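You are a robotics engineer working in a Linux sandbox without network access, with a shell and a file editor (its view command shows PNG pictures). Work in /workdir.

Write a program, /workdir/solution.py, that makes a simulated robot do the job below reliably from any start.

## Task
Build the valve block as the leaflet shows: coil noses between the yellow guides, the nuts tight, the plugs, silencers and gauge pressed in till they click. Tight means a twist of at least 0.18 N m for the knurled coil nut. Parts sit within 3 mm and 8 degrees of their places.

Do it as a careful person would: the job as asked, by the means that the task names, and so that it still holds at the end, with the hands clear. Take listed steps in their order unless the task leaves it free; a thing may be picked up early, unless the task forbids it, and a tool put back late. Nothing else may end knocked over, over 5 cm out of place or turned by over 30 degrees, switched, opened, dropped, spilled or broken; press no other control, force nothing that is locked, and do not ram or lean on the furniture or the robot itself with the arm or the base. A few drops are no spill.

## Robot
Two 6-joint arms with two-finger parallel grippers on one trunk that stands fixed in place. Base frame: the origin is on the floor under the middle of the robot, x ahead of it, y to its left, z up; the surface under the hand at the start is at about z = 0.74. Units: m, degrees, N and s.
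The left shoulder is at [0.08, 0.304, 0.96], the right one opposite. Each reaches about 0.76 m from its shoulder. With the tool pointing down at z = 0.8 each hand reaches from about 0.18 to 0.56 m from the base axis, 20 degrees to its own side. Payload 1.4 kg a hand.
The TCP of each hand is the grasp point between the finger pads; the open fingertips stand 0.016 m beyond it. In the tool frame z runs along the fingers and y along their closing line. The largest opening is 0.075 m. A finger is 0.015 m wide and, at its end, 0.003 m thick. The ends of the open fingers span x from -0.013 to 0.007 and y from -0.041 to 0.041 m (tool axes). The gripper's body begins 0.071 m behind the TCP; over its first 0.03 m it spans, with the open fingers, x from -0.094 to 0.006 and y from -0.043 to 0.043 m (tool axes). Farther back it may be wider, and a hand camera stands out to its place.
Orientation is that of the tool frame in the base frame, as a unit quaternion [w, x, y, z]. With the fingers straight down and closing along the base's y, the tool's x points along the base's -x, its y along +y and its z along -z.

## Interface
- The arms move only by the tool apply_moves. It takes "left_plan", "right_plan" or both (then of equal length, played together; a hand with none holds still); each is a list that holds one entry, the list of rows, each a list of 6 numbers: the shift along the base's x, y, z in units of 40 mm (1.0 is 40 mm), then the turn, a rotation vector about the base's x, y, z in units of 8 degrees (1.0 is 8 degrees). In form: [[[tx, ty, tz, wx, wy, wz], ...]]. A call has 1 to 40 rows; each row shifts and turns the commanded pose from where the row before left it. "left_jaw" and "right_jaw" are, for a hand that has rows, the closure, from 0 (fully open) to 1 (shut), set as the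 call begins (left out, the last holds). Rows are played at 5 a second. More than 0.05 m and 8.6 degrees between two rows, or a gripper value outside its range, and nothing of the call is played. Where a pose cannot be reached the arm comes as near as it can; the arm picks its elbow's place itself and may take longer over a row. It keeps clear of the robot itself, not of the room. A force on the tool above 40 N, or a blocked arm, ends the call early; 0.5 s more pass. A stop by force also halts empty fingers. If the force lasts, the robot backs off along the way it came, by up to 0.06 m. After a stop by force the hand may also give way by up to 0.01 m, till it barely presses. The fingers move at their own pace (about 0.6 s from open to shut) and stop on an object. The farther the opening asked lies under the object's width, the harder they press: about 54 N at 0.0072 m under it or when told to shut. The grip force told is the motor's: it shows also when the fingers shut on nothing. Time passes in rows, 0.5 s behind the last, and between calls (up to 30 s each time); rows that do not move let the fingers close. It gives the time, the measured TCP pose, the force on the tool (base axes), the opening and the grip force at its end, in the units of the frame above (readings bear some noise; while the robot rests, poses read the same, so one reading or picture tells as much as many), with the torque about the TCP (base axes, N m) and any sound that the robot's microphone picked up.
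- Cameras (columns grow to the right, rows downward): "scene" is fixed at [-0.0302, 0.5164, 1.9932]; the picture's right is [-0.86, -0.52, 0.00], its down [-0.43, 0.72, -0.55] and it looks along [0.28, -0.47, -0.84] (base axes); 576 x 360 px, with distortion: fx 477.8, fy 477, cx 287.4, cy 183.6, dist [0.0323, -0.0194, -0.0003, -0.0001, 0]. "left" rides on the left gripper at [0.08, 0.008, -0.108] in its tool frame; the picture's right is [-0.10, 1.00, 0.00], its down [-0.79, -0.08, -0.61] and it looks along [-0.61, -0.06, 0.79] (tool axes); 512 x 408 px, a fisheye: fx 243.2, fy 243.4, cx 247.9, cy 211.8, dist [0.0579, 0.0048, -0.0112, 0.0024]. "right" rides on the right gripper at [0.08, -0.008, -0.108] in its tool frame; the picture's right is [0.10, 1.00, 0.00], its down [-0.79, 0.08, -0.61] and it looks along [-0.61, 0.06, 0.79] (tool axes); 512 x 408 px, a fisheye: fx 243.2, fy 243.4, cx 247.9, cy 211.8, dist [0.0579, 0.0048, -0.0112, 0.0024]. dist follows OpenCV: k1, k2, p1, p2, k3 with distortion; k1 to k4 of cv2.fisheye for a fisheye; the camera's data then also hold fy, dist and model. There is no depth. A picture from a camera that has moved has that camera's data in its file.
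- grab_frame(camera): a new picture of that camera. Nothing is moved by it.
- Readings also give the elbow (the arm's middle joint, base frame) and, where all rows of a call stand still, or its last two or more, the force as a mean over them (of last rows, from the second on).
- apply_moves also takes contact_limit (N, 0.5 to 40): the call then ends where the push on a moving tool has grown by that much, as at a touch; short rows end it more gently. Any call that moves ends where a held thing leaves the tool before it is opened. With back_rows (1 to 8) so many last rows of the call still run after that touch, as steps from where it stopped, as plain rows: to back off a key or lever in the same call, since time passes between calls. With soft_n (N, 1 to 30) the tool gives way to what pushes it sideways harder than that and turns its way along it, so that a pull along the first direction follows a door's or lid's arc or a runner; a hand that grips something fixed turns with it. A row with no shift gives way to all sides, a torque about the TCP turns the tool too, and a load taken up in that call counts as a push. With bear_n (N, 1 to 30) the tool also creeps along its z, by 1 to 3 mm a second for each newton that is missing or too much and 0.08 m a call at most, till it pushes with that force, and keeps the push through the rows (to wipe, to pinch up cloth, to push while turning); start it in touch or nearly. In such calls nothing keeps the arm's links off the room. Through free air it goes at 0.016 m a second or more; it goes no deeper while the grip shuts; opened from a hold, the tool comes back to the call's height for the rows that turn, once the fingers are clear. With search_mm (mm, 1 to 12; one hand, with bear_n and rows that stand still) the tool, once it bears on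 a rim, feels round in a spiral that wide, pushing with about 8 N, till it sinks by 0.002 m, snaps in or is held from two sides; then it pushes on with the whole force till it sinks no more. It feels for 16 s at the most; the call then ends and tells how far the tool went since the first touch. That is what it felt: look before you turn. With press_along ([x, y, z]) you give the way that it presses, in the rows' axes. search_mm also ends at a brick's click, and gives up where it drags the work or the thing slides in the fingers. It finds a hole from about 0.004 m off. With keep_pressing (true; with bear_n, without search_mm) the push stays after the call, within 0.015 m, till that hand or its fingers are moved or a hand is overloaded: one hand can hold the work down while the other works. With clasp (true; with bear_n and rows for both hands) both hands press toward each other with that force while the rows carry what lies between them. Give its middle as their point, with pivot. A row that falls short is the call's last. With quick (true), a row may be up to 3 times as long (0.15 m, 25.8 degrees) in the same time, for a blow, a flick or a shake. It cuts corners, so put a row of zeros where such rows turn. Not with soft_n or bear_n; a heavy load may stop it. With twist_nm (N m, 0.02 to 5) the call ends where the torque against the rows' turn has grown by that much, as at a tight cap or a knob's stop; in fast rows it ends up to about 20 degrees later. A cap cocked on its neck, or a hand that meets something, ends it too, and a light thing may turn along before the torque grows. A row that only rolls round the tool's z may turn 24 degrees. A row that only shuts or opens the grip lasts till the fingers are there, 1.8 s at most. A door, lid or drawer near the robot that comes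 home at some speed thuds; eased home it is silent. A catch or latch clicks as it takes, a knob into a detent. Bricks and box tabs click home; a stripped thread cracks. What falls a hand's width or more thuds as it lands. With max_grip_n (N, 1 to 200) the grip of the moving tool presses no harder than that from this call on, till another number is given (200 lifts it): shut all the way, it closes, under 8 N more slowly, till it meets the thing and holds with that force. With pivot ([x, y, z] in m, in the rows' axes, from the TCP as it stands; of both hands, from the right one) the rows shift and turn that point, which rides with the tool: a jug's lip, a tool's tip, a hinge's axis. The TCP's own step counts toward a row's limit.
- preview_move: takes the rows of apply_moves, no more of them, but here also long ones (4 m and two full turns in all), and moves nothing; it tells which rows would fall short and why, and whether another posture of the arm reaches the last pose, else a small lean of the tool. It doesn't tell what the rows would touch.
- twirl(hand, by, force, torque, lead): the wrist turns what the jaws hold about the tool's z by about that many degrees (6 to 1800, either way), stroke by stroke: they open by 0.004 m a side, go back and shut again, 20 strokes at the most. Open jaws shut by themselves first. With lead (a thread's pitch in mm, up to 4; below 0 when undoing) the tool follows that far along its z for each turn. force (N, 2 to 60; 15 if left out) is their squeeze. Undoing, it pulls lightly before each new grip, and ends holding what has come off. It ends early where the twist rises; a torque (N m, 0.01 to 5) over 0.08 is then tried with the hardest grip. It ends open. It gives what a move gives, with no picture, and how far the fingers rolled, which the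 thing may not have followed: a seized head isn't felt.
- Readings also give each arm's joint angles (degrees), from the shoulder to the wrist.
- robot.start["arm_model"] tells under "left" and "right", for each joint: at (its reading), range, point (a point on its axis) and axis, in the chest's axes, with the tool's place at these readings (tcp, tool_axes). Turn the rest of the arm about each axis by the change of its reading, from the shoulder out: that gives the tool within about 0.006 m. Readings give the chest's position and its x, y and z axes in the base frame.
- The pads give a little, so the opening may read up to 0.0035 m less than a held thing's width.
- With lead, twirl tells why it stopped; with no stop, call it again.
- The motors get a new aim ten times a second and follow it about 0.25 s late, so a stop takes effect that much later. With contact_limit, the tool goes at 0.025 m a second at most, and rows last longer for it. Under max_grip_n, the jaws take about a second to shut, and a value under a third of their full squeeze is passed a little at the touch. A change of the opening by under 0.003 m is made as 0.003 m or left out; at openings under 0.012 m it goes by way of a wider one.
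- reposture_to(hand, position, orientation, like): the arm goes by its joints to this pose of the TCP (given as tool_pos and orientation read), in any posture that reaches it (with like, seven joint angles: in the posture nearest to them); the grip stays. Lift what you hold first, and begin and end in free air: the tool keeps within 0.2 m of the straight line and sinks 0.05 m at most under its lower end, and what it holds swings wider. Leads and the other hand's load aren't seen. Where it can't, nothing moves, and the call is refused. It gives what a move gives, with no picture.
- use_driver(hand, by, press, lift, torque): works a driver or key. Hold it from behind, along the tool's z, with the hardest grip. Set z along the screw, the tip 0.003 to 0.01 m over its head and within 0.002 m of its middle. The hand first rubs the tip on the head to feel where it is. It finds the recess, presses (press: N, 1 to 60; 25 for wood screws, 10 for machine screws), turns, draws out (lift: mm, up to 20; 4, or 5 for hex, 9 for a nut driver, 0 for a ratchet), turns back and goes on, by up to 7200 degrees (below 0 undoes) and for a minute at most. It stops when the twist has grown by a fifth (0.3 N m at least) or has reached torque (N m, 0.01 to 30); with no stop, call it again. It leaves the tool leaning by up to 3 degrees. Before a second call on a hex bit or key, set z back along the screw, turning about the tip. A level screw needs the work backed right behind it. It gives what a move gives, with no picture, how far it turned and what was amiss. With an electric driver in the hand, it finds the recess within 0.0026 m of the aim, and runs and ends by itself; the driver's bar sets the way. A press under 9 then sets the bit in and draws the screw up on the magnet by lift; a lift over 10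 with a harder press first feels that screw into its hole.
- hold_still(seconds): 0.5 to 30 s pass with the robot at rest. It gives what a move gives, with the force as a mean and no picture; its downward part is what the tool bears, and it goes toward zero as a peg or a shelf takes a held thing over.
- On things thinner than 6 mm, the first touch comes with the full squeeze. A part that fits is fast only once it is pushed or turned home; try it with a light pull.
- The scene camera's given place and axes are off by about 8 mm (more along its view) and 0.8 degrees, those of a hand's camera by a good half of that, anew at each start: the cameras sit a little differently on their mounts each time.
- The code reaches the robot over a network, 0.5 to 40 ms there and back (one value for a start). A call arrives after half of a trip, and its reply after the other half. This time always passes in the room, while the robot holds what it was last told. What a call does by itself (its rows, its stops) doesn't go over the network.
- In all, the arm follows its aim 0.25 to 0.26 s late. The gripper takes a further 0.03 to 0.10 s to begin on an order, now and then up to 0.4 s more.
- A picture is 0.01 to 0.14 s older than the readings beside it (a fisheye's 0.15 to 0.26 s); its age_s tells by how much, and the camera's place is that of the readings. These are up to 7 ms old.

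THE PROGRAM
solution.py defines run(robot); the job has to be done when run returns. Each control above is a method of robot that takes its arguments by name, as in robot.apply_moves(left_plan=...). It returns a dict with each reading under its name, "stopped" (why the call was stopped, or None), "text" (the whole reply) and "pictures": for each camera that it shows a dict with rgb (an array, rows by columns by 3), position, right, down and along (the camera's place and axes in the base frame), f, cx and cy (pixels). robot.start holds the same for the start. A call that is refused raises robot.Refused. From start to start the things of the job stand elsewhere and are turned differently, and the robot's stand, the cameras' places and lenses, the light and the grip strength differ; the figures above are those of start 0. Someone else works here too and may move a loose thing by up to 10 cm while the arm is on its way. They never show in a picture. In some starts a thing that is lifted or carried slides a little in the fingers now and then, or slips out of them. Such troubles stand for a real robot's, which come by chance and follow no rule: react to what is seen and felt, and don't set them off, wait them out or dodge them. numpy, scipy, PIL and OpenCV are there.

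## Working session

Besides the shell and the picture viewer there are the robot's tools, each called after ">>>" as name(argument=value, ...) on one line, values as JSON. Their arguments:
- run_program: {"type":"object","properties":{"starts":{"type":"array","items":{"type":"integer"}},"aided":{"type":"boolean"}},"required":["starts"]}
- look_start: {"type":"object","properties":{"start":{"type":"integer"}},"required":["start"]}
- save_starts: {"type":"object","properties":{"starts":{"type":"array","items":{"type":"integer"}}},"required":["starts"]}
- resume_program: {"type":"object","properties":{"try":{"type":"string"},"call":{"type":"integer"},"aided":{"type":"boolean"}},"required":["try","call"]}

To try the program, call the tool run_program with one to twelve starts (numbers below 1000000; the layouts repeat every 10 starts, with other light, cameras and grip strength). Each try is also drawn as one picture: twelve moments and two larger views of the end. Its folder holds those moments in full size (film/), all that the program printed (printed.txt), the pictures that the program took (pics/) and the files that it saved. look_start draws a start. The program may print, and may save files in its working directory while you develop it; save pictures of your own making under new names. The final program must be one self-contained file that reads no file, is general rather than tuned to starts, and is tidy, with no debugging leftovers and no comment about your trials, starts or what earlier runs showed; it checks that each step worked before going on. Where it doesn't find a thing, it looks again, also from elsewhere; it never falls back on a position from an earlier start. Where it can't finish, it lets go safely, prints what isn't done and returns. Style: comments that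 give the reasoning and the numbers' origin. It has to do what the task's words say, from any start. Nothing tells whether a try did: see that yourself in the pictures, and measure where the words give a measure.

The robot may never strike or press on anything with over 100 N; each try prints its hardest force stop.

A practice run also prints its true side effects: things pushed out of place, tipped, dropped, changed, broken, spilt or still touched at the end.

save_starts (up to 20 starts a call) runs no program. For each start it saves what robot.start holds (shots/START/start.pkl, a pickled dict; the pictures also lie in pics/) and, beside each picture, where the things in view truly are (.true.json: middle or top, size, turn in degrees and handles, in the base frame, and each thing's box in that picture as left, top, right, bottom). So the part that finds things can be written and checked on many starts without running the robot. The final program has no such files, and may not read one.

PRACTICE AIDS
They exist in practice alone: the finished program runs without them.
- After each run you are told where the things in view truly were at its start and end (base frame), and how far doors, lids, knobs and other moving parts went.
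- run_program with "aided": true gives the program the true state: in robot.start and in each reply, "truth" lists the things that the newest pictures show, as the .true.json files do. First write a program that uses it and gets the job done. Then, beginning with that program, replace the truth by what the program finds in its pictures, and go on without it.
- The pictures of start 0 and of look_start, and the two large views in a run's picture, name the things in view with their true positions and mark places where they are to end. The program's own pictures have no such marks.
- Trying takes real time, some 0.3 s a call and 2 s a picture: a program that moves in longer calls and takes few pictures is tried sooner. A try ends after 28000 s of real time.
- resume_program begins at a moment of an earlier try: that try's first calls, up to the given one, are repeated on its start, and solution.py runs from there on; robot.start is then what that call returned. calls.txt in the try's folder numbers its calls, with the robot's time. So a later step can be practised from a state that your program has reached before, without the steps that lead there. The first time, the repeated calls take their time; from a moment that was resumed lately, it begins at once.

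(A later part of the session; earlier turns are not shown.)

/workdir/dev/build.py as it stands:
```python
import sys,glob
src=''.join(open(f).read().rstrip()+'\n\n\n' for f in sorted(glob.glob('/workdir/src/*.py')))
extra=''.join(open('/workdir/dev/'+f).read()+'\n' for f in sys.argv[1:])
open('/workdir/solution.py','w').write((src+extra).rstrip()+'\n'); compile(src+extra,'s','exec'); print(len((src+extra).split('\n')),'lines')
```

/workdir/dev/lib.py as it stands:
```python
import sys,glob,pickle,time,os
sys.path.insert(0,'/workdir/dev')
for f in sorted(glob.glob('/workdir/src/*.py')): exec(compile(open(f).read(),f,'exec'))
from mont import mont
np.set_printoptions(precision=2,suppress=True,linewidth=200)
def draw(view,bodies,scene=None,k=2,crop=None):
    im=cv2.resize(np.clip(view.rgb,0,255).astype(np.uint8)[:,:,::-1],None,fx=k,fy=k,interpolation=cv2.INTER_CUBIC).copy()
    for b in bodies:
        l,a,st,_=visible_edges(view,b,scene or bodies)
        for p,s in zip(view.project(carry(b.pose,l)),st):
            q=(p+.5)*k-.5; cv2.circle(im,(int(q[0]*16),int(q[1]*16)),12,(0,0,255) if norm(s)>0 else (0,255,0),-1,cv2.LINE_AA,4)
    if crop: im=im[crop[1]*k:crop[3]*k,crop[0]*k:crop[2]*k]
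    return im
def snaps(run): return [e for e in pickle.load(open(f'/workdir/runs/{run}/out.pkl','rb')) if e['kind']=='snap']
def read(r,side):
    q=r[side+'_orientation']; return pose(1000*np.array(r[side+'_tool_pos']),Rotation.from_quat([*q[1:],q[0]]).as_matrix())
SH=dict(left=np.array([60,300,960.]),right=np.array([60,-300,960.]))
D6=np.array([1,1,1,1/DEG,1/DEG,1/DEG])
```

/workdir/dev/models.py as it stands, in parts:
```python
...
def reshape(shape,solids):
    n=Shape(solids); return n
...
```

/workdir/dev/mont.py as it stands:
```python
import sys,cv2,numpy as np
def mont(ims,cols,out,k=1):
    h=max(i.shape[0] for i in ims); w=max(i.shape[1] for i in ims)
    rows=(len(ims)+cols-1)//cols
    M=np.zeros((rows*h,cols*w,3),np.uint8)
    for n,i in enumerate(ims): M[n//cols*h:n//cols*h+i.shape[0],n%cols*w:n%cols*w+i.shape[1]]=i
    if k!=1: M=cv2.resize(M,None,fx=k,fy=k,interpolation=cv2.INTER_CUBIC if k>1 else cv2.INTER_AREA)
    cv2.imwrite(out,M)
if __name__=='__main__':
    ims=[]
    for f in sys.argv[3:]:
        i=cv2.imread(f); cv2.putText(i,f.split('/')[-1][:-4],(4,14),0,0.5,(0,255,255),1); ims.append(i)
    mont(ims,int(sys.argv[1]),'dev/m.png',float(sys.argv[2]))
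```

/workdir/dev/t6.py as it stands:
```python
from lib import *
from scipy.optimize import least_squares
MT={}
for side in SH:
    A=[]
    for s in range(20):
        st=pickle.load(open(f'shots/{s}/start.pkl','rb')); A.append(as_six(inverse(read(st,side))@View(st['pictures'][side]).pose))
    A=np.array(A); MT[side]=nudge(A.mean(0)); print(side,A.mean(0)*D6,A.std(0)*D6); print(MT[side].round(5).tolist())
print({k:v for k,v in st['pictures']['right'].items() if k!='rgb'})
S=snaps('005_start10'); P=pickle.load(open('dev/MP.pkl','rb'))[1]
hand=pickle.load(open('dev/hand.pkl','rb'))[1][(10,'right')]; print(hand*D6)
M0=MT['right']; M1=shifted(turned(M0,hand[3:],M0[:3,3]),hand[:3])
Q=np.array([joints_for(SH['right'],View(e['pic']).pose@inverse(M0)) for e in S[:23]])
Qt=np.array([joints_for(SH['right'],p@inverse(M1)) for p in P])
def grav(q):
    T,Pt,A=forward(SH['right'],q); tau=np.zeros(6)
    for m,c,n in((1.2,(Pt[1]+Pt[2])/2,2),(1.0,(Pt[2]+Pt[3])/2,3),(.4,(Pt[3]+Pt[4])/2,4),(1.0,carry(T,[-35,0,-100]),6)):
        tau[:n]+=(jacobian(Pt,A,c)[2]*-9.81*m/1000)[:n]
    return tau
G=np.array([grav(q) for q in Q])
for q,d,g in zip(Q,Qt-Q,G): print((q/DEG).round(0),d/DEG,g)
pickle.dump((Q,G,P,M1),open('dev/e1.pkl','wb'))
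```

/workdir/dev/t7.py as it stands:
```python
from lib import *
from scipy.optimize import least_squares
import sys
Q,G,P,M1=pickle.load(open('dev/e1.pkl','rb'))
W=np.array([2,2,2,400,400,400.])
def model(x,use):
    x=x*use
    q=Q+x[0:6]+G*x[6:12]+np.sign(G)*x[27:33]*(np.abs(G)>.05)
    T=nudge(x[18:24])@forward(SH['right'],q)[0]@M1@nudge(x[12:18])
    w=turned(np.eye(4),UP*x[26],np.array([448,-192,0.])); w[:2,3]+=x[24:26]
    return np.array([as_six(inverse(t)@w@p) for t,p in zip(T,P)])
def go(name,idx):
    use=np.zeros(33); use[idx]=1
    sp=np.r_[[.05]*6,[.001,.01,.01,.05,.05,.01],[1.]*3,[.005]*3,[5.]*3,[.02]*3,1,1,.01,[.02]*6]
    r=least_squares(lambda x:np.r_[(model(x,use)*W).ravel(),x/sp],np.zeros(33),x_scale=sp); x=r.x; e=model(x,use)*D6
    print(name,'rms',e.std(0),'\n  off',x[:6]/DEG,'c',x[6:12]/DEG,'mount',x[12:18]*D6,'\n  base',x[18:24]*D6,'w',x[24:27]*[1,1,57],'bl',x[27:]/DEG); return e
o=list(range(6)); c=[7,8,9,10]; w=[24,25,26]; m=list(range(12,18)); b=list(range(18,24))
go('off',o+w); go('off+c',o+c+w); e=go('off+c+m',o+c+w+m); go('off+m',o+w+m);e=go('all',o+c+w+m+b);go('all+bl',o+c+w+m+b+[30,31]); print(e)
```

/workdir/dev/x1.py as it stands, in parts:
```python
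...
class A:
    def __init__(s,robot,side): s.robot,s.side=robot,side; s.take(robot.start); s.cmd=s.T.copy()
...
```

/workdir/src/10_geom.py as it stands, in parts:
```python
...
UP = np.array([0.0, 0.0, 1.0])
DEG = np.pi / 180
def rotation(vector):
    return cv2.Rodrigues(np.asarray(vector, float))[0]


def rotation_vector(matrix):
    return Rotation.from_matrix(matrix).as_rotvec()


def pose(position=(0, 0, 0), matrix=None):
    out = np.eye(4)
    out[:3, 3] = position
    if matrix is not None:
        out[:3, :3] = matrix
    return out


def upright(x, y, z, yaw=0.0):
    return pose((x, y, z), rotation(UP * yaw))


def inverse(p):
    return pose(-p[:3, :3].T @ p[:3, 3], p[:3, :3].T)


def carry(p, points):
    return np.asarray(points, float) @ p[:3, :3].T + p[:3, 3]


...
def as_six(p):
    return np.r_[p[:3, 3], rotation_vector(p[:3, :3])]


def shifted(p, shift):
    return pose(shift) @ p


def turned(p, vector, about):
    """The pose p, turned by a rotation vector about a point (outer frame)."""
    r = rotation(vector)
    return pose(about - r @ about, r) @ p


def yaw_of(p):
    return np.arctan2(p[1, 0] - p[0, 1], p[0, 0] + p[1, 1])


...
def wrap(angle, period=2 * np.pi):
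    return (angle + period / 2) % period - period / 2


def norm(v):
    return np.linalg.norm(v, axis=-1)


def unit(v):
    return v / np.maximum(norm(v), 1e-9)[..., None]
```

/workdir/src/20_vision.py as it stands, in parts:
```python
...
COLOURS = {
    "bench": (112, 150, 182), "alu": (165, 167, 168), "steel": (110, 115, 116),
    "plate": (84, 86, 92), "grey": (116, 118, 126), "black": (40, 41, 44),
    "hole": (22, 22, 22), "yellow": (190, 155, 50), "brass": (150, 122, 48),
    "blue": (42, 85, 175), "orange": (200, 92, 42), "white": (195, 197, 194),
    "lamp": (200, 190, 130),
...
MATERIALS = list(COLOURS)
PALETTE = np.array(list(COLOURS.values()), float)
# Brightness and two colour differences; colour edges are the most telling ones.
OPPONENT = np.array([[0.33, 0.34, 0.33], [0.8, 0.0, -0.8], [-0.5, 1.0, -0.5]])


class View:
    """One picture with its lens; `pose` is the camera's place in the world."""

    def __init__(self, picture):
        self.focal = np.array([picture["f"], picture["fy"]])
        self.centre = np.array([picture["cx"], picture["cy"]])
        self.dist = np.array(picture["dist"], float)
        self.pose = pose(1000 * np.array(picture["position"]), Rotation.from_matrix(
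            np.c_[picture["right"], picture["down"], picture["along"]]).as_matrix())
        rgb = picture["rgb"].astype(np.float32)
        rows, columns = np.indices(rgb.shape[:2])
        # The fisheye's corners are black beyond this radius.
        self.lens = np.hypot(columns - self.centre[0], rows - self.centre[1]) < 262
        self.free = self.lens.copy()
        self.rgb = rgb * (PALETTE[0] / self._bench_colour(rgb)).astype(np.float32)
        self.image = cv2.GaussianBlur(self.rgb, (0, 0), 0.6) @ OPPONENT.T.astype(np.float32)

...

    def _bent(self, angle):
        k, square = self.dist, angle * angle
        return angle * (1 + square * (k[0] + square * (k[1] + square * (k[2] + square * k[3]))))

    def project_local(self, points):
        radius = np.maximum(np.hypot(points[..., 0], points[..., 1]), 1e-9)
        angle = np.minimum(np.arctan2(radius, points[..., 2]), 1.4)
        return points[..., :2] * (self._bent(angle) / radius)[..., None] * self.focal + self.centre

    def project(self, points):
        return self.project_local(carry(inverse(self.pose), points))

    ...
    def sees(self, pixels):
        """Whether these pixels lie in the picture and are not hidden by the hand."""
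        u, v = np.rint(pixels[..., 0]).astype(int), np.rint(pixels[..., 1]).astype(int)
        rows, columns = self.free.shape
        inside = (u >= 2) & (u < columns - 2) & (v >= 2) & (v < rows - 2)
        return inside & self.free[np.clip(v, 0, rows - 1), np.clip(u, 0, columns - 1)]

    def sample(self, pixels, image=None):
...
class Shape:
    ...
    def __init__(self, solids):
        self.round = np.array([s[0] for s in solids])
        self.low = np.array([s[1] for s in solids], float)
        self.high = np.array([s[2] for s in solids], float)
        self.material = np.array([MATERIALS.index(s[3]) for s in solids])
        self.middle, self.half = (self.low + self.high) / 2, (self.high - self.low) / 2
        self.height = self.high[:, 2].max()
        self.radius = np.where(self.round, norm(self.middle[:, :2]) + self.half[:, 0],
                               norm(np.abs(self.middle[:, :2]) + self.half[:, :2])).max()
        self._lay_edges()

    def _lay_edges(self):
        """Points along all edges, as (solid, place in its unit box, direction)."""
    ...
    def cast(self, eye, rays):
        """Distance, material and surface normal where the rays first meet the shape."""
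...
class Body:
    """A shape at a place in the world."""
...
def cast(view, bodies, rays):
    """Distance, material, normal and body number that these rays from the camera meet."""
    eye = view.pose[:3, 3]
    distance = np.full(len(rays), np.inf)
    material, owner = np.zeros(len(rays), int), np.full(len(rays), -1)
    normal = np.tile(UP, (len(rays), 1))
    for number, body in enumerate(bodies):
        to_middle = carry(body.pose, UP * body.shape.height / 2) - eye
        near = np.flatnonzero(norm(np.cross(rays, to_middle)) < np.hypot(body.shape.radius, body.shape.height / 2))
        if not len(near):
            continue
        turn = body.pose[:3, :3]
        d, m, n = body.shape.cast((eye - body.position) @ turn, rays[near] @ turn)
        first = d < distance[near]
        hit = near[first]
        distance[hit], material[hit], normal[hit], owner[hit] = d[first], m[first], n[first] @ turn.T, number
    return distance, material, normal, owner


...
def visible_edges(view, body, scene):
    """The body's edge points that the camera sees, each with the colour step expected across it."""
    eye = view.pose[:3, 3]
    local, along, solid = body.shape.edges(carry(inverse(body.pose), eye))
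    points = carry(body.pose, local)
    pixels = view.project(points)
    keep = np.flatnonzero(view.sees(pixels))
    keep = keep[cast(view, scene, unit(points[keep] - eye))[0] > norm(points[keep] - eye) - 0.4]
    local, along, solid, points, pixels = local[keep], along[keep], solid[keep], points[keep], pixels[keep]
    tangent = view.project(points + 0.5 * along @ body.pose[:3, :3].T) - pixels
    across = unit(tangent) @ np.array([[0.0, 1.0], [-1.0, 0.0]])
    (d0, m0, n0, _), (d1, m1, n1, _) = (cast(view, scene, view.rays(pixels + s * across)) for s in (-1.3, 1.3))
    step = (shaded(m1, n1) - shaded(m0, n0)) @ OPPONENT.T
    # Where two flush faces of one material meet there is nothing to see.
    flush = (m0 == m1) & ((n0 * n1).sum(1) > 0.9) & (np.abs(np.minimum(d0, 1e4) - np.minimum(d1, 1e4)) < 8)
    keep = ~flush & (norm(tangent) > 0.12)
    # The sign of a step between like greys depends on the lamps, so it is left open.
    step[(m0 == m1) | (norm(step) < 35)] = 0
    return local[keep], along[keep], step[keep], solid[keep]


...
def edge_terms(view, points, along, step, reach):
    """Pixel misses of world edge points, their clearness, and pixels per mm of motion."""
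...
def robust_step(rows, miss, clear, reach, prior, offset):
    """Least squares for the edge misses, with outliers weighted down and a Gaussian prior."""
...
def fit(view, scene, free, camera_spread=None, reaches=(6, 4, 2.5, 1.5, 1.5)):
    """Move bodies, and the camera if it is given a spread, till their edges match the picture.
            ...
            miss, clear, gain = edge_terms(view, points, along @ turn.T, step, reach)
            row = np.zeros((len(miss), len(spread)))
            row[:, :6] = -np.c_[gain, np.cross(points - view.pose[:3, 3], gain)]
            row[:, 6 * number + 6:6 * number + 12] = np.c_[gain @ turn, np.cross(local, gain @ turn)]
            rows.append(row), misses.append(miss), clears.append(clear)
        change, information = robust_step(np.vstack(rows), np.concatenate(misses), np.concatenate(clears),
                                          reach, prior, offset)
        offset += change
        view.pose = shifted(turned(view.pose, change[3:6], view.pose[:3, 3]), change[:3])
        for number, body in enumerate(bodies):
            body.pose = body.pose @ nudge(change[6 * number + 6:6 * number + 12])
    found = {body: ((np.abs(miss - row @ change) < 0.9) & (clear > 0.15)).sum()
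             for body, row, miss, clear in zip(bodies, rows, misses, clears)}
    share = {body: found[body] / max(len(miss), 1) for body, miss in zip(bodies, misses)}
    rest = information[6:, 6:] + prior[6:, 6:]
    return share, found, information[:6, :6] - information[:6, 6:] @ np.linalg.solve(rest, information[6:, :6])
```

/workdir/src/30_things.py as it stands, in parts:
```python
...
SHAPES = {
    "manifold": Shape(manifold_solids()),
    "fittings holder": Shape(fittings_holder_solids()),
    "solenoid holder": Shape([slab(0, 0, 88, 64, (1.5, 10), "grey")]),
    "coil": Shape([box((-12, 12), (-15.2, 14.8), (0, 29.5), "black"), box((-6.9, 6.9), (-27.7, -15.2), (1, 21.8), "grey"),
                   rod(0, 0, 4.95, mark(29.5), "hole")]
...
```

View /workdir/dev/m.png

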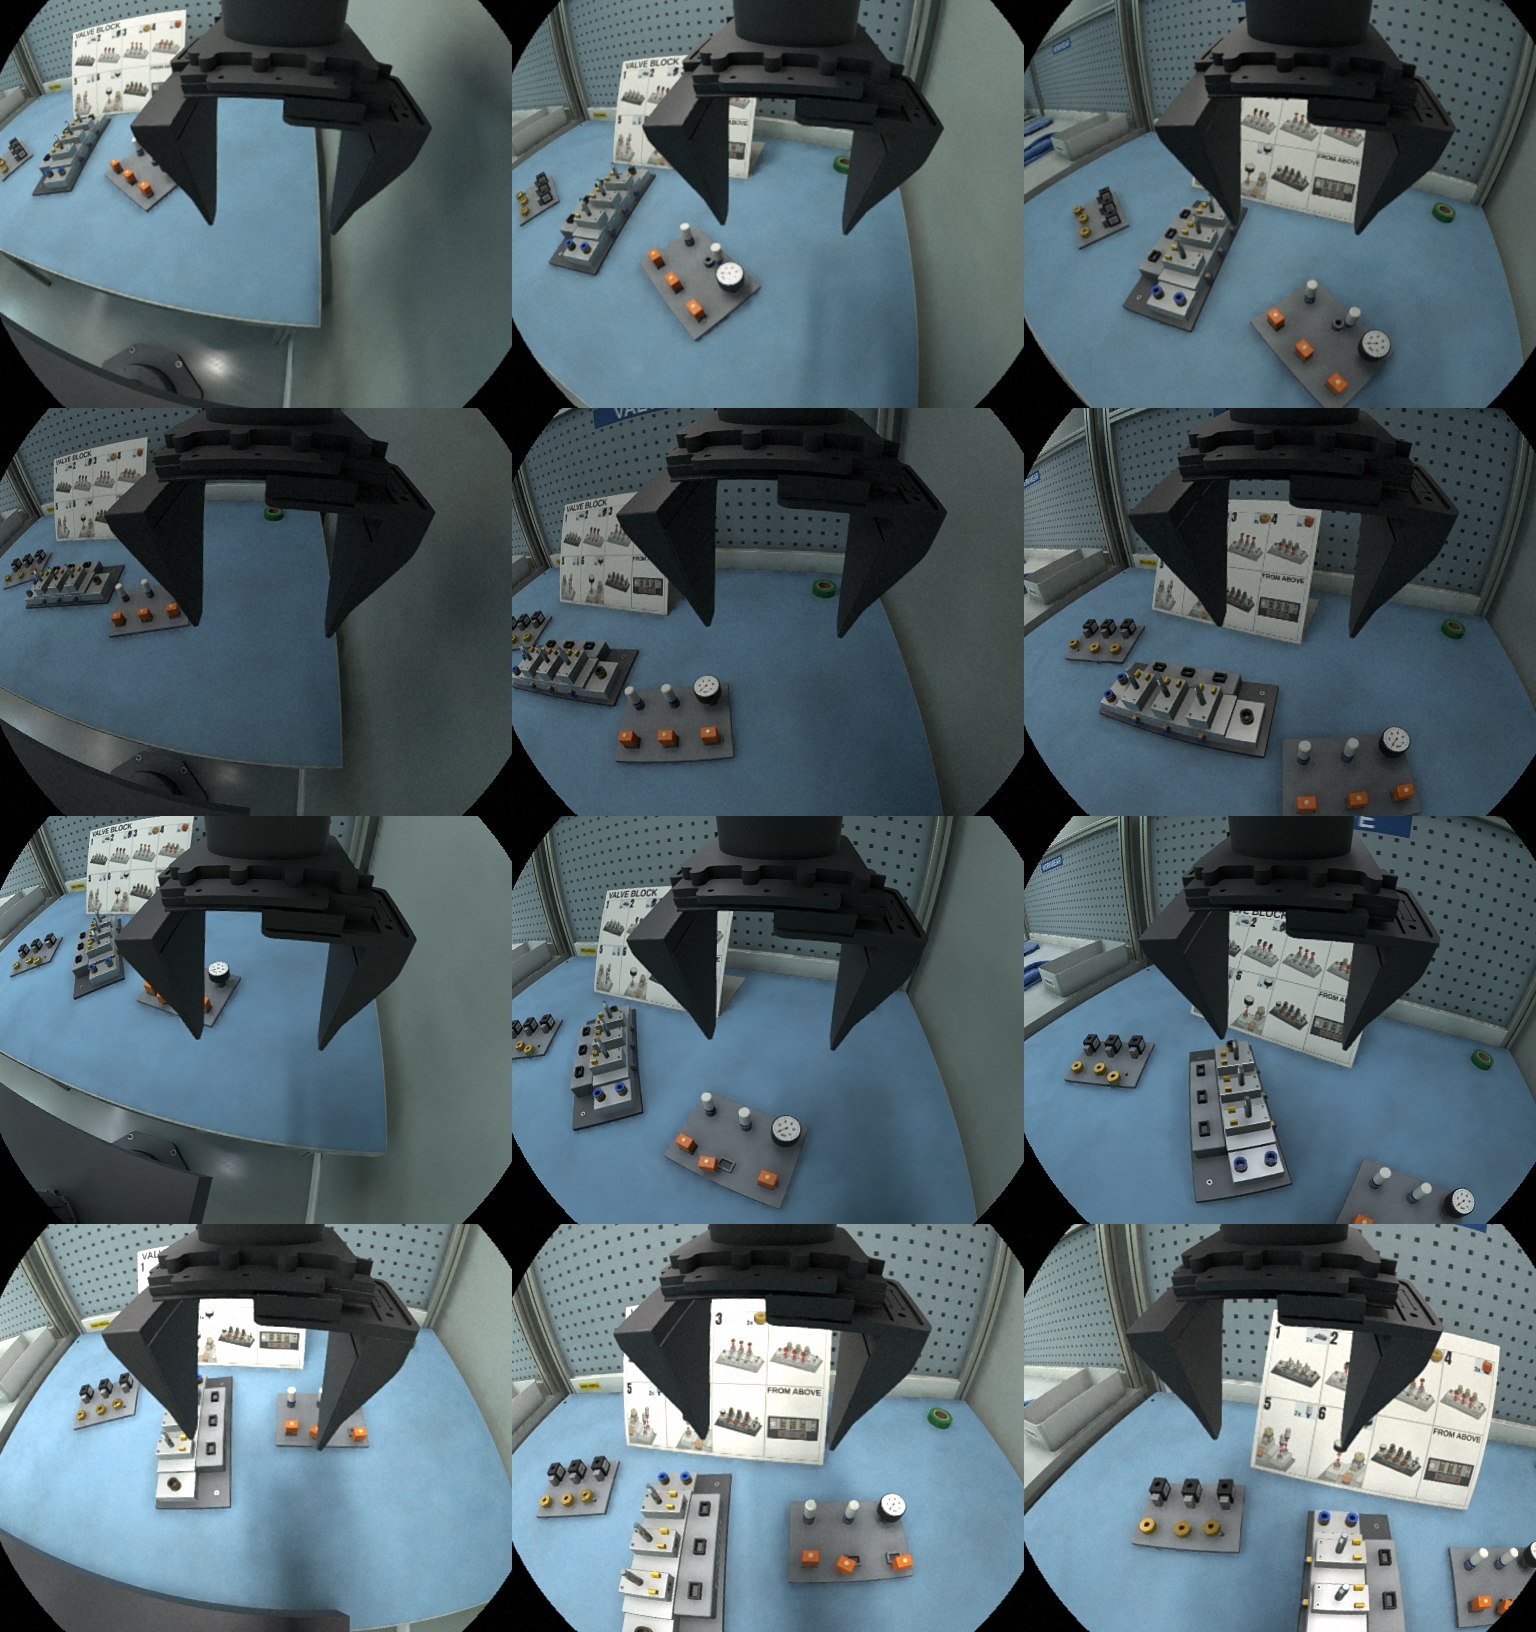

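```bash
cd /workdir
python3 - <<'E'
import re
s=open('/workdir/src/20_vision.py').read()
old=s[s.index('    def __init__(self, picture):'):s.index('    def _bent(')]
new='''    def __init__(self, picture, gain=None):
        self.focal = np.array([picture["f"], picture["fy"]])
        self.centre = np.array([picture["cx"], picture["cy"]])
        self.dist = np.array(picture["dist"], float)
        self.pose = pose(1000 * np.array(picture["position"]), Rotation.from_matrix(
            np.c_[picture["right"], picture["down"], picture["along"]]).as_matrix())
        rgb = picture["rgb"].astype(np.float32)
        rows, columns = np.indices(rgb.shape[:2])
        # The fisheye's corners are black beyond this radius.
        self.free = np.hypot(columns - self.centre[0], rows - self.centre[1]) < 262
        self.gain = self._balance(rgb) if gain is None else gain
        self.rgb = cv2.GaussianBlur(rgb, (0, 0), 0.6) * self.gain
        self.image = self.rgb @ OPPONENT.T.astype(np.float32)

    def _balance(self, rgb):
        """Gains that give the bench, the largest bluish area, its standard colour."""
        pixels = cv2.blur(rgb, (5, 5))[::4, ::4][self.free[::4, ::4]] + 1
        blueness = np.log(pixels[:, 2] / pixels[:, 0])
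        light = pixels[:, 2] > 0.5 * np.percentile(pixels[:, 2], 80)
        bench = pixels[light & (np.abs(blueness - np.percentile(blueness[light], 85)) < 0.12)]
        return (PALETTE[0] / np.median(bench[bench[:, 2] >= np.median(bench[:, 2])], axis=0)).astype(np.float32)

'''
s=s.replace(old,new)
open('/workdir/src/20_vision.py','w').write(s)
E
cat > src/45_hand.py <<'E'
# ---------------------------------------------------------------------------
# The hand as its own camera sees it.  Figures are the right hand's, in the tool
# frame, measured from pictures at several openings; the left is its mirror image.
# ---------------------------------------------------------------------------

FULL_OPENING = 75.0
# Corners of a finger, with y counted outward from its pad.
TIP, KNEE = np.array([7.38, 2.73, 15.5]), np.array([7.4, 7.51, -11.66])
HIP, ROOT = np.array([7.87, 24.48, -53.9]), np.array([9.97, 22.57, -62.22])
BACK_TIP, BACK_ROOT = np.array([-4.98, -0.46, 13.19]), np.array([-52.25, 2.36, -38.28])
# Edges of the open gripper's rack and housing that show between the fingers.
HOUSING_EDGES = np.array([[[9.38, -6.39, -64.82], [9.21, -24.59, -64.69]],
                          [[7.45, -2.67, -73.77], [5.51, -2.5, -70.16]],
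                          [[1.01, 9.33, -70.64], [1.96, -1.84, -71.12]]])


def on_finger(points, opening, finger):
    return (np.asarray(points, float) + (0, opening / 2, 0)) * (1, finger, 1)


def between(a, b, count):
    return a + np.linspace(0, 1, count)[:, None] * (np.asarray(b) - a)


def hand_outline(mirror):
    """Points on the open hand's outline, with directions such that the dark side is the same."""
    lines = [(*edge, count, 1) for edge, count in zip(HOUSING_EDGES, (8, 4, 6))]
    for finger in (1, -1):
        tip, knee, hip, root, back, heel = on_finger([TIP, KNEE, HIP, ROOT, BACK_TIP, BACK_ROOT], FULL_OPENING, finger)
        lines += [(tip, knee, 8, -finger), (knee, hip, 10, -finger), (hip, root, 3, -finger),
                  (0.85 * heel + 0.15 * back, back, 12, -finger)]
    flip = np.array([1, mirror, 1])
    return (np.vstack([between(a, b, count + 2)[1:-1] for a, b, count, _ in lines]) * flip,
            np.vstack([np.tile(unit(b - a) * sense * mirror, (count, 1)) for a, b, count, sense in lines]) * flip)


def find_mount(pictures, nominal, mirror):
    """The camera's true pose in the tool frame, from where the open fingers show in its pictures."""
    views = [View(picture) for picture in pictures]
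    points, along = hand_outline(mirror)
    steps = np.arange(-12, 12.1, 1.5)
    shifts = np.stack(np.meshgrid(steps, steps, steps), -1).reshape(-1, 3)
    contrast = 0
    for view in views:
        view.pose = nominal
        across = unit(view.project(points + 0.5 * along) - view.project(points)) @ QUARTER_TURN
        pixels, light = view.project(points - shifts[:, None]), np.log(view.image[..., 0] + 10)
        contrast += np.clip(view.sample(pixels + 2.5 * across, light) - view.sample(pixels - 2.5 * across, light),
                            -0.2, 0.5).mean(1)
    offset = np.r_[shifts[contrast.argmax()], 0, 0, 0]
    # The mounts scatter by about 4 mm and half a degree.
    prior = np.diag(1 / np.array([4, 4, 4, 0.008, 0.008, 0.008]) ** 2)
    for reach in (5, 3, 2, 1.5, 1.5):
        terms = []
        for view in views:
            view.pose = moved(nominal, offset)
            terms.append(edge_terms(view, points, along, np.tile([80.0, 0, 0], (len(points), 1)), reach))
        miss, clear, gain = (np.concatenate(term) for term in zip(*terms))
        rows = -np.c_[gain, np.cross(np.tile(points, (len(views), 1)) - views[0].pose[:3, 3], gain)]
        offset = offset + robust_step(rows, miss, 4 * clear / len(views), reach, prior, offset)[0]
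    return moved(nominal, offset)


def hide_hand(view, mount, opening):
    """Take the hand's own pixels, and a rim of 2 px, out of what the view may use."""
    waist = np.array([-28, 1, KNEE[2]])
    pieces = [[(10, y, z) for y in (-62, 62) for z in (-62, -140)] + [(-94, y, -62) for y in (-62, 62)]]
    for finger in (1, -1):
        pieces += [on_finger([TIP, KNEE, TIP * (1, 0, 1), KNEE * (1, 0, 1), BACK_TIP + (0, 0, 2.5), waist], opening, finger),
                   on_finger([KNEE, HIP, ROOT, KNEE * (1, 0, 1), ROOT * (1, 0, 1), waist, (-74, 3, ROOT[2])], opening, finger)]
    hand = np.zeros(view.free.shape, np.uint8)
    for corners in map(np.array, pieces):
        points = np.vstack([between(a, b, 5) for a in corners for b in corners])
        cv2.fillConvexPoly(hand, cv2.convexHull(np.rint(view.project_local(carry(inverse(mount), points))).astype(np.int32)), 1)
    view.free &= cv2.dilate(hand, cv2.getStructuringElement(cv2.MORPH_ELLIPSE, (5, 5))) == 0
E
python3 - <<'E'
s=open('/workdir/src/20_vision.py').read()
s=s.replace('np.array([[0.0, 1.0], [-1.0, 0.0]])','QUARTER_TURN').replace("\n\nclass View:","QUARTER_TURN = np.array([[0.0, 1.0], [-1.0, 0.0]])\n\n\nclass View:",1)
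s=s.replace("view.pose = shifted(turned(view.pose, change[3:6], view.pose[:3, 3]), change[:3])","view.pose = moved(view.pose, change[:6])")
open('/workdir/src/20_vision.py','w').write(s)
s=open('/workdir/src/10_geom.py').read()
s=s.replace("def yaw_of(p):",'''def moved(p, six):
    """The pose p, shifted and turned about its own origin along the outer axes."""
    return pose(p[:3, 3] + six[:3], rotation(six[3:6]) @ p[:3, :3])


def difference(p, q):
    """The six numbers that move q to p."""
    return np.r_[p[:3, 3] - q[:3, 3], rotation_vector(p[:3, :3] @ q[:3, :3].T)]


def yaw_of(p):''')
open('/workdir/src/10_geom.py','w').write(s)
E
cat > dev/t9.py <<'E'
from lib import *
ims=[];out={}
for s in range(10,20):
    S=snaps(f'006_start{s}')
    for side,mi in(('left',-1),('right',1)):
        E=[e for e in S if e['side']==side]; nom=inverse(read(E[0]['r'],side))@View(E[0]['pic']).pose
        t=time.time(); m1=find_mount([e['pic'] for e in E[:3]],nom,mi); t=time.time()-t; m2=find_mount([e['pic'] for e in E[3:]],nom,mi)
        P=np.array([[0,0,0],[0,0,30.]]); print(s,side,as_six(nom)*D6,difference(m1,nom)*D6,(carry(m2@inverse(m1),P)-P).ravel(),round(t,2)); out[s,side]=(nom,m1)
        if s in(11,13,16):
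            v=View(E[4]['pic']); hide_hand(v,m1,75); im=np.clip(v.rgb,0,255).astype(np.uint8)[:,:,::-1].copy(); im[~v.free,2]+=60; ims.append(im)
mont(ims,3,'dev/m.png'); pickle.dump(out,open('dev/mounts.pkl','wb'))
E
python3 dev/t9.py
```

```text
10 left [  79.25    7.69 -107.76  -28.52  -31.33   91.76] [ 8.1   6.14 -7.06 -0.34 -0.04 -0.48] [-0.01  0.01  0.04 -0.01  0.02  0.04] 0.25
10 right [  78.7    -7.99 -106.88  -30.71  -27.7    80.91] [ 2.44 -5.19 -0.79 -0.04  0.47  0.29] [ 0.01 -0.01 -0.05  0.    0.   -0.05] 0.24
11 left [  79.53    7.93 -107.88  -28.44  -31.41   91.77] [ 1.99  1.29  2.76 -0.    0.05  0.1 ] [ 0.01 -0.01  0.03  0.   -0.02  0.03] 0.22
11 right [  79.72   -6.84 -107.04  -30.55  -27.72   81.01] [-0.67 -2.63  2.29 -0.27 -0.14 -0.14] [0.02 0.01 0.07 0.05 0.   0.07] 0.23
12 left [  79.73    8.03 -107.97  -28.46  -31.25   91.75] [-2.23 -3.87  5.34  0.1   0.58 -0.06] [ 0.02  0.01 -0.01  0.03  0.   -0.01] 0.22
12 right [  79.86   -6.93 -106.84  -30.64  -27.67   81.06] [ 1.6   4.47 -1.4  -0.47  0.3  -0.7 ] [-0.   -0.02  0.   -0.   -0.03  0.  ] 0.17
13 left [  79.74    7.34 -107.56  -28.47  -31.31   91.91] [ 4.93 -2.74 -1.4   0.26  0.09  0.36] [-0.01 -0.03 -0.   -0.02 -0.04 -0.  ] 0.22
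13 right [  79.     -7.54 -106.46  -30.54  -27.74   81.13] [-1.2   3.87 -0.62 -0.15  0.19 -0.21] [0.01 0.05 0.02 0.   0.06 0.02] 0.21
14 left [  79.58    7.89 -108.02  -28.39  -31.44   91.8 ] [-1.02  0.8  -0.44 -0.4  -0.03  0.1 ] [ 0.01 -0.01  0.    0.01 -0.03  0.  ] 0.21
14 right [  79.46   -6.61 -106.58  -30.61  -27.65   81.21] [-3.37 -0.88 -0.23 -0.35 -0.15 -0.22] [ 0.01 -0.01  0.02  0.03 -0.02  0.02] 0.21
15 left [  80.06    7.8  -108.02  -28.52  -31.4    91.88] [-2.39 -3.01  5.14 -0.16 -0.09  0.04] [-0.01  0.01 -0.   -0.02  0.01 -0.  ] 0.23
15 right [  79.06   -8.54 -107.02  -30.59  -27.68   81.22] [ 3.1  -2.19 -8.7   0.11 -0.18 -0.19] [ 0.01  0.04 -0.02  0.01  0.05 -0.02] 0.21
16 left [  79.97    8.   -107.58  -28.41  -31.41   91.78] [-0.95 -1.28  6.72  0.17 -0.01 -0.25] [-0.   -0.02 -0.   -0.   -0.01 -0.  ] 0.21
16 right [  79.64   -8.73 -106.49  -30.57  -27.8    81.  ] [ 5.24  1.01 -6.07  0.05  0.46 -0.18] [-0.01  0.    0.06  0.    0.    0.06] 0.21
17 left [  79.53    7.72 -107.59  -28.44  -31.43   91.81] [ 0.32  1.03 -1.46 -0.01  0.35 -0.42] [-0.01  0.02  0.02  0.    0.02  0.02] 0.2
17 right [  80.69   -7.18 -106.79  -30.56  -27.73   81.08] [  1.48   3.86 -10.37  -0.33   0.13  -0.05] [0.02 0.04 0.04 0.04 0.05 0.04] 0.2
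18 left [  79.84    7.99 -107.71  -28.34  -31.33   91.73] [-1.8  -0.83 -1.63  0.31  0.06  0.31] [-0.01 -0.   -0.   -0.01 -0.01 -0.  ] 0.21
18 right [  79.84   -8.93 -106.58  -30.5   -27.68   81.06] [-0.67  1.44 -1.57  0.06 -0.11  0.01] [ 0.   -0.    0.03  0.01 -0.    0.03] 0.2
19 left [  79.85    7.82 -107.81  -28.54  -31.4    91.75] [-1.61  1.63  2.77 -0.47  0.03 -0.13] [-0.    0.03  0.05  0.02  0.03  0.05] 0.21
19 right [  81.05   -8.31 -106.46  -30.56  -27.74   81.11] [-9.91 -3.11  1.87  0.86 -0.09 -0.15] [ 0.01 -0.01  0.01  0.02 -0.01  0.01] 0.22
```

View /workdir/dev/m.png

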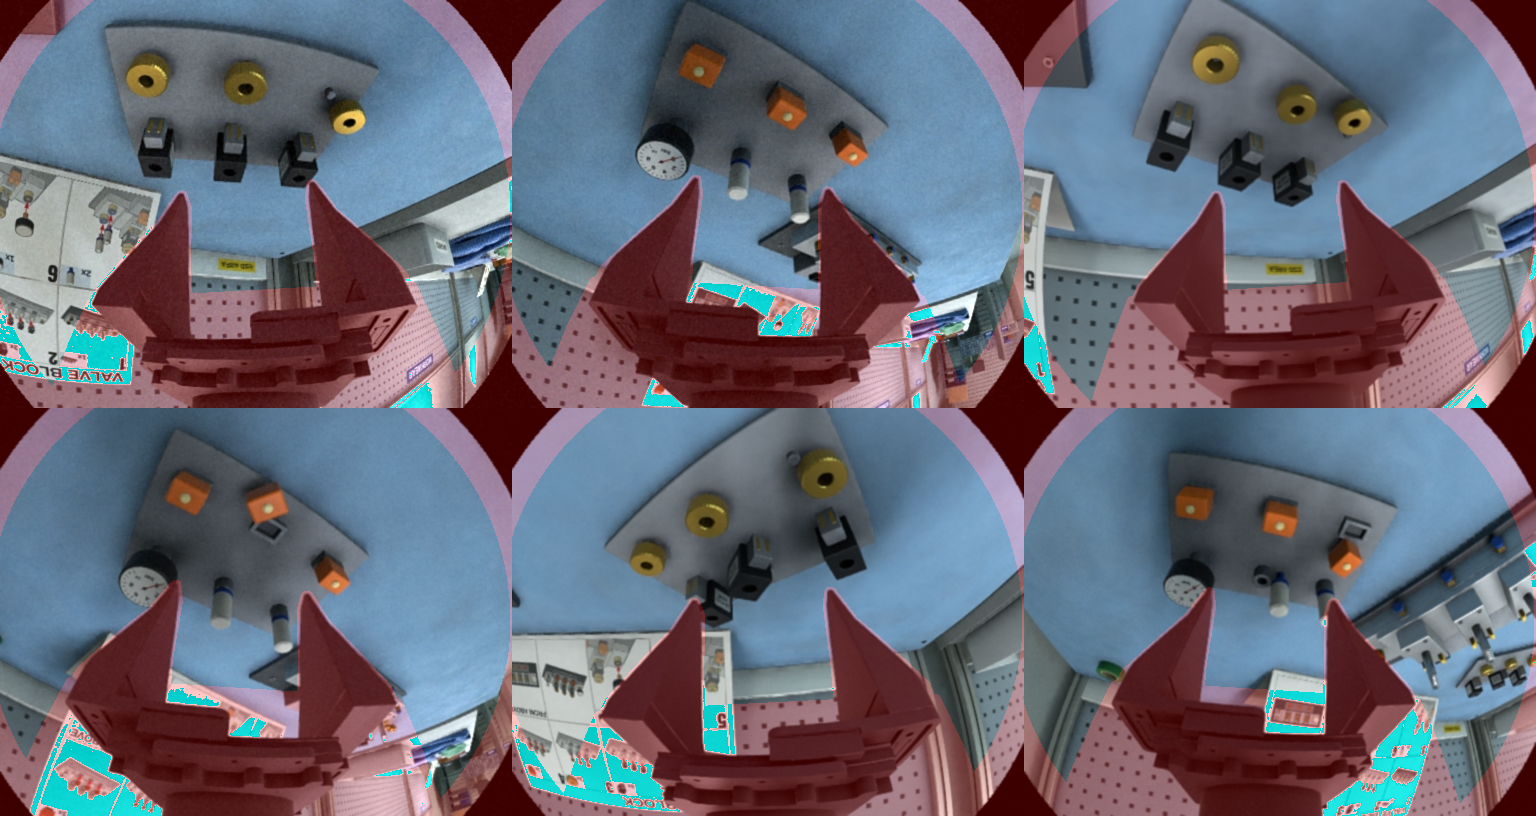

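```bash
cd /workdir && sed -i 's/< 262/< 276/' src/20_vision.py && cat > dev/t10.py <<'E'
from lib import *
S=snaps('006_start10')
for e in S:
    print(e['side'],e['pic']['position'].tolist(),e['pic']['right'].tolist(),as_six(inverse(read(e['r'],e['side']))@View(e['pic']).pose)*D6)
E
python3 dev/t10.py
sed -i "s/Q=np.array(\[joints_for(SH\['right'\],View(e\['pic'\]).pose@inverse(M0))/Q=np.array([joints_for(SH['right'],read(e['r'],'right'))/" dev/t6.py; python3 dev/t6.py >/dev/null; python3 dev/t7.py | grep -A2 rms
```

```text
left [0.2314, 0.3745, 1.0811] [0.0951, 0.9953, 0.0163] [  79.25    7.69 -107.76  -28.52  -31.33   91.76]
right [0.2024, -0.3546, 1.1291] [-0.1067, 0.9942, 0.0058] [  78.7    -7.99 -106.88  -30.71  -27.7    80.91]
left [0.3451, 0.3392, 1.0849] [0.0945, 0.9953, 0.0215] [  79.95    7.64 -107.85  -28.59  -31.3    91.69]
left [0.3615, 0.1165, 1.0828] [0.2644, 0.9639, 0.0308] [  79.68    7.63 -107.63  -28.6   -31.32   91.73]
left [0.4298, 0.1281, 0.9632] [0.5057, 0.8612, 0.0503] [  79.98    7.7  -107.63  -28.66  -31.27   91.7 ]
left [0.3984, 0.0903, 0.8913] [0.1039, 0.9937, 0.042] [  79.94    7.76 -107.9   -28.66  -31.35   91.71]
left [0.3382, -0.0393, 0.9657] [0.8314, 0.5535, 0.0498] [  79.72    8.08 -107.68  -28.66  -31.21   91.73]
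right [0.3454, -0.3377, 1.0839] [-0.0987, 0.9949, -0.0223] [  78.96   -7.85 -106.65  -30.57  -27.65   81.11]
right [0.3606, -0.1182, 1.0839] [-0.2674, 0.9632, -0.0284] [  79.04   -7.91 -106.46  -30.7   -27.68   81.07]
right [0.4006, -0.4114, 0.9844] [0.2043, 0.9786, -0.026] [  79.14   -7.52 -106.56  -30.71  -27.71   81.14]
right [0.3825, -0.4507, 0.9143] [-0.2289, 0.9731, -0.0258] [  79.14   -7.93 -106.33  -30.67  -27.71   81.03]
right [0.3406, -0.2295, 0.9848] [-0.3627, 0.9317, -0.0202] [  79.33   -8.29 -106.62  -30.74  -27.75   81.04]
off rms [0.67 0.74 0.84 0.16 0.16 0.16] 
  off [-1.21  0.07  0.05  2.64  1.41  1.42] c [-0. -0. -0.  0.  0. -0.] mount [ 0. -0. -0. -0. -0.  0.] 
  base [-0. -0. -0. -0.  0.  0.] w [-8.86 -2.29 -0.33] bl [0. 0. 0. 0. 0. 0.]
off+c rms [0.6  0.72 0.78 0.15 0.15 0.17] 
  off [-1.21 -0.16  0.98  2.55  1.43  1.41] c [-0.    0.03 -0.2   0.48  0.44 -0.  ] mount [ 0.  0.  0. -0.  0. -0.] 
  base [ 0.  0. -0. -0. -0. -0.] w [-8.91 -2.31 -0.33] bl [0. 0. 0. 0. 0. 0.]
off+c+m rms [0.6  0.71 0.76 0.15 0.15 0.17] 
  off [-1.21 -0.22  1.11  2.62  1.44  1.44] c [-0.    0.03 -0.24  0.55  0.49  0.  ] mount [-0.03 -0.38  0.16 -0.01 -0.03  0.  ] 
  base [ 0. -0. -0.  0. -0.  0.] w [-8.92 -2.3  -0.36] bl [0. 0. 0. 0. 0. 0.]
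off+m rms [0.66 0.77 0.79 0.16 0.16 0.17] 
  off [-1.2   0.12  0.11  2.5   1.42  1.43] c [-0.  0.  0. -0. -0. -0.] mount [-0.03  0.42 -0.49  0.05 -0.01  0.01] 
  base [ 0.  0. -0. -0. -0. -0.] w [-8.77 -2.27 -0.34] bl [0. 0. 0. 0. 0. 0.]
all rms [0.63 0.61 0.63 0.13 0.12 0.12] 
  off [-3.22 -0.55  1.33  2.72  1.89  1.42] c [ 0.    0.07 -0.2   0.6   1.05 -0.  ] mount [-0.04 -0.26  0.27 -0.09 -0.04 -0.01] 
  base [ 9.65 -4.28 -3.92 -0.35 -0.53  1.84] w [-0.39  0.17 -0.47] bl [0. 0. 0. 0. 0. 0.]
all+bl rms [0.63 0.61 0.63 0.13 0.12 0.12] 
  off [-3.22 -0.54  1.33  2.69  1.9   1.42] c [-0.    0.07 -0.2   0.52  0.65 -0.  ] mount [-0.04 -0.26  0.23 -0.08 -0.05 -0.01] 
  base [ 9.61 -4.36 -3.87 -0.36 -0.53  1.82] w [-0.38  0.17 -0.48] bl [-0.   -0.    0.    0.04  0.08  0.  ]
```

```bash
cd /workdir && cat > src/25_search.py <<'E'
# ---------------------------------------------------------------------------
# Finding things by their colours.  Edges give a place to a fraction of a
# millimetre, but only from nearby; colours find it from anywhere.
# ---------------------------------------------------------------------------

def tones(rgb):
    """Brightness and two colour ratios as logarithms, so that shade changes only the first."""
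    log = np.log(rgb + 15)
    return np.stack([log.mean(-1), log[..., 0] - log[..., 2], log[..., 1] - (log[..., 0] + log[..., 2]) / 2], -1)


# A surface is a material seen either as a wall (even number) or from above (odd).
SURFACE_TONES = tones(np.stack([WALL_PALETTE, PALETTE], 1).reshape(-1, 3))
SURFACE_SPREAD = np.repeat([TONE_SPREAD[m] for m in MATERIALS], 2, axis=0)


def surface_of(material, normal):
    return 2 * material + (normal[..., 2] > 0.5)


def likeness(tone, surface):
    """How much likelier these tones are on that surface than on just anything."""
    spread = SURFACE_SPREAD[surface]
    # 0.04 is the Gaussian's constant times the volume over which the room's tones range.
    return 0.04 / spread.prod(-1) * (1 + (((tone - SURFACE_TONES[surface]) / spread) ** 2).sum(-1) / 8) ** -5.5


def search(view, scene, shape, places, reach, cell, count=4):
    """The best matches, as (score, pose), of the shape shifted level from any of these poses.

    The picture is flattened onto the level of the shape's middle, where a shift of the
    thing is a shift of its image.  `scene` is what else is known to be there.  The score
    is the mean gain in log likelihood over the thing's pixels, times their area in mm^2.
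    """
    eye = view.pose[:3, 3]
    middle = np.mean([carry(p, UP * shape.height / 2) for p in places], axis=0)
    corners = np.vstack([carry(p, shape.corners) for p in places])
    if eye[2] < corners[:, 2].max() + 15:
        return []
    cover = eye + (corners - eye) * ((middle[2] - eye[2]) / (corners[:, 2:] - eye[2])) - middle
    half, slide = np.ceil(np.abs(cover[:, :2]).max(0) / cell).astype(int) + 3, int(np.ceil(reach / cell))
    x, y = (np.arange(-n - slide, n + slide + 1) * cell for n in half)
    ground = middle + np.stack([*np.meshgrid(x, y, indexing="ij"), np.zeros((len(x), len(y)))], -1)
    pixels, rays = view.project(ground), unit(ground - eye)
    tone, seen = tones(view.sample(pixels, view.rgb)), view.sees(pixels)
    depth, material, normal, _ = cast(view, scene, rays.reshape(-1, 3))
    known = likeness(tone, surface_of(material, normal).reshape(seen.shape))
    seen &= depth.reshape(seen.shape) > norm(ground - eye) - 1.5 * shape.bound

    @functools.lru_cache(None)
    def evidence(surface):
        """Without the thing, a pixel shows the known scene or something unknown, at even odds."""
        like = known if surface is None else likeness(tone, surface)
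        return (np.log((0.9 * like + 0.1) / (0.5 * known + 0.5)) * seen).astype(np.float32)

    window = rays[slide:len(x) - slide, slide:len(y) - slide]
    matches = []
    for place in places:
        turn = place[:3, :3]
        distance, material, normal = shape.cast((eye - place[:3, 3]) @ turn, window.reshape(-1, 3) @ turn)
        inside = np.isfinite(distance).reshape(window.shape[:2]).astype(np.uint8)
        surfaces = surface_of(material, normal @ turn.T).reshape(inside.shape)
        masks = {s: inside * (surfaces == s) for s in np.unique(surfaces[inside > 0])}
        masks[None] = cv2.dilate(inside, np.ones((7, 7))) - cv2.dilate(inside, np.ones((3, 3)))
        score = sum(cv2.matchTemplate(evidence(s), mask.astype(np.float32), cv2.TM_CCORR) for s, mask in masks.items())
        peaks = np.argwhere(score == cv2.dilate(score, np.ones((7, 7))))
        for i, j in peaks[np.argsort(-score[tuple(peaks.T)])[:count]]:
            matches.append((score[i, j] * cell ** 2, shifted(place, ((i - slide) * cell, (j - slide) * cell, 0))))
    return sorted(matches, key=lambda match: -match[0])


def distinct(matches, distance, angle, count):
    """The best matches that differ from each other in place or in turn."""
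    kept = []
    for score, place in matches:
        gaps = [difference(place, other) for _, other in kept]
        if all(norm(gap[:3]) > distance or norm(gap[3:]) > angle for gap in gaps):
            kept.append((score, place))
            if len(kept) == count:
                break
    return kept
E
python3 - <<'E'
s=open('/workdir/src/20_vision.py').read()
s=s.replace("PALETTE = np.array(list(COLOURS.values()), float)\n","PALETTE = np.array(list(COLOURS.values()), float)\nWALL_PALETTE = 0.62 * PALETTE\nTONE_SPREAD = {m: (0.3, 0.1, 0.05) for m in MATERIALS}\n")
s=s.replace("        self._lay_edges()\n","""        self.bound = np.hypot(self.radius, self.height / 2)
        self.corners = np.array(list(itertools.product(*zip(self.low.min(0), self.high.max(0)))))
        self._lay_edges()
""").replace("< np.hypot(body.shape.radius, body.shape.height / 2))","< body.shape.bound)")
open('/workdir/src/20_vision.py','w').write(s)
s=open('/workdir/src/10_geom.py').read()
s="import functools\nimport itertools\n\n"+s
open('/workdir/src/10_geom.py','w').write(s)
E
cat > dev/t11.py <<'E'
from lib import *
MO=pickle.load(open('dev/mounts.pkl','rb')); ims=[]; OUT={}
for s in range(10,20):
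    S=snaps(f'006_start{s}'); tr=[t for e in S for t in e['truth'] or [] if 'manifold' in t['name']][0]
    for i in(3,8):
        e=S[i]; side=e['side']; m=MO[s,side][1]; v=View(e['pic']); v.pose=read(e['r'],side)@m; hide_hand(v,m,75); p0=v.pose.copy()
        t=time.time(); sh=SHAPES['manifold']
        ms=distinct(search(v,[],sh,[upright(500,-40,740,a) for a in np.arange(36)*10*DEG],300,6),40,.5,3); t1=time.time()-t; res=[]
        for sc,p in ms:
            sc2,p=search(v,[],sh,[p@upright(0,0,0,a*DEG) for a in(-10,-5,0,5,10)],30,3)[0]
            b=Body('m',sh,p); v.pose=p0; share,found,inf=fit(v,[b],{b:np.zeros(6)},np.r_[[15]*3,[4*DEG]*3],(6,5,4,3,2.5,1.5,1.5)); res.append((share[b],int(sc),int(sc2),found[b],b,v.pose))
        print(s,side,[(round(float(r[0]),2),)+r[1:3]+(int(r[3]),int(wrap(yaw_of(r[4].pose)-tr['yaw']*DEG)/DEG)) for r in res],round(t1,1),round(time.time()-t,1))
        r=max(res,key=lambda r:r[0]); v.pose=r[5]; ims.append(draw(v,[r[4]],k=1,crop=(50,0,450,240)))
mont(ims,4,'dev/m.png')
E
python3 dev/t11.py
```

```text
10 left [(0.1, 68410, 57326, 144, -177), (0.16, 62898, 59334, 183, 82), (0.16, 61629, 54244, 207, -7)] 1.3 3.7
10 right [(0.17, 65891, 71835, 223, -107), (0.15, 63301, 64572, 183, 83), (0.19, 60001, 58213, 224, 82)] 0.9 2.8
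11 left [(0.83, 65898, 78384, 1347, -3), (0.22, 50011, 46400, 223, -18), (0.23, 49675, 45223, 231, -18)] 1.0 2.6
11 right [(0.79, 67109, 75525, 1307, 0), (0.28, 51205, 41455, 274, -8), (0.22, 47768, 7131, 359, -178)] 0.9 2.8
12 left [(0.13, 65620, 65780, 167, 91), (0.12, 63752, 63975, 174, -87), (0.16, 63083, 68383, 224, -88)] 1.0 3.2
12 right [(0.11, 72596, 70899, 143, -48), (0.11, 72120, 72934, 172, -52), (0.12, 70964, 74911, 176, -77)] 0.9 3.5
13 left [(0.82, 68830, 82118, 1315, 5), (0.17, 60537, 58901, 204, -8), (0.16, 56785, 51000, 219, 170)] 1.3 3.1
13 right [(0.78, 67135, 77004, 1282, 0), (0.2, 63403, 60755, 209, -8), (0.22, 61875, 64792, 275, -23)] 1.0 3.1
14 left [(0.84, 65301, 73752, 1327, 1), (0.11, 61701, 48854, 167, -32), (0.14, 60630, 64480, 187, -142)] 1.1 3.9
14 right [(0.83, 89423, 92710, 1365, -2), (0.15, 65229, 68420, 177, -143), (0.18, 64969, 64461, 295, -177)] 1.2 3.5
15 left [(0.82, 83744, 96001, 1329, 3), (0.21, 69383, 73565, 325, -176), (0.21, 53129, 18850, 232, -126)] 1.1 3.4
15 right [(0.88, 80943, 85869, 1275, -5), (0.26, 61570, 57723, 389, 174), (0.2, 57318, 40518, 219, -125)] 0.9 2.9
16 left [(0.74, 68815, 93158, 1099, -1), (0.2, 53879, 48350, 188, -36), (0.2, 52548, 45526, 177, 143)] 0.9 4.0
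16 right [(0.16, 61617, 66197, 202, -71), (0.15, 61275, 48179, 188, 172), (0.16, 59486, 62672, 235, 102)] 0.9 3.2
17 left [(0.83, 60725, 91548, 1307, 1), (0.24, 58363, 62460, 387, -177), (0.19, 39021, 54958, 308, -177)] 1.0 2.9
17 right [(0.19, 62612, 68372, 238, 102), (0.18, 61846, 68828, 226, 87), (0.23, 57681, 52410, 230, -97)] 0.9 3.0
18 left [(0.09, 64197, 58351, 121, -1), (0.15, 62144, 58760, 170, -81), (0.12, 62001, 55935, 157, -176)] 1.0 2.8
18 right [(0.15, 67444, 71769, 206, -91), (0.16, 65431, 71926, 230, 93), (0.15, 63262, 59120, 220, -26)] 0.9 2.8
19 left [(0.76, 76461, 84513, 1233, 1), (0.16, 63084, 67101, 209, 106), (0.13, 59539, 63362, 143, -77)] 0.9 2.9
19 right [(0.18, 65560, 56783, 175, 177), (0.19, 63770, 51207, 221, -2), (0.17, 63035, 66246, 233, 122)] 0.9 3.2
```

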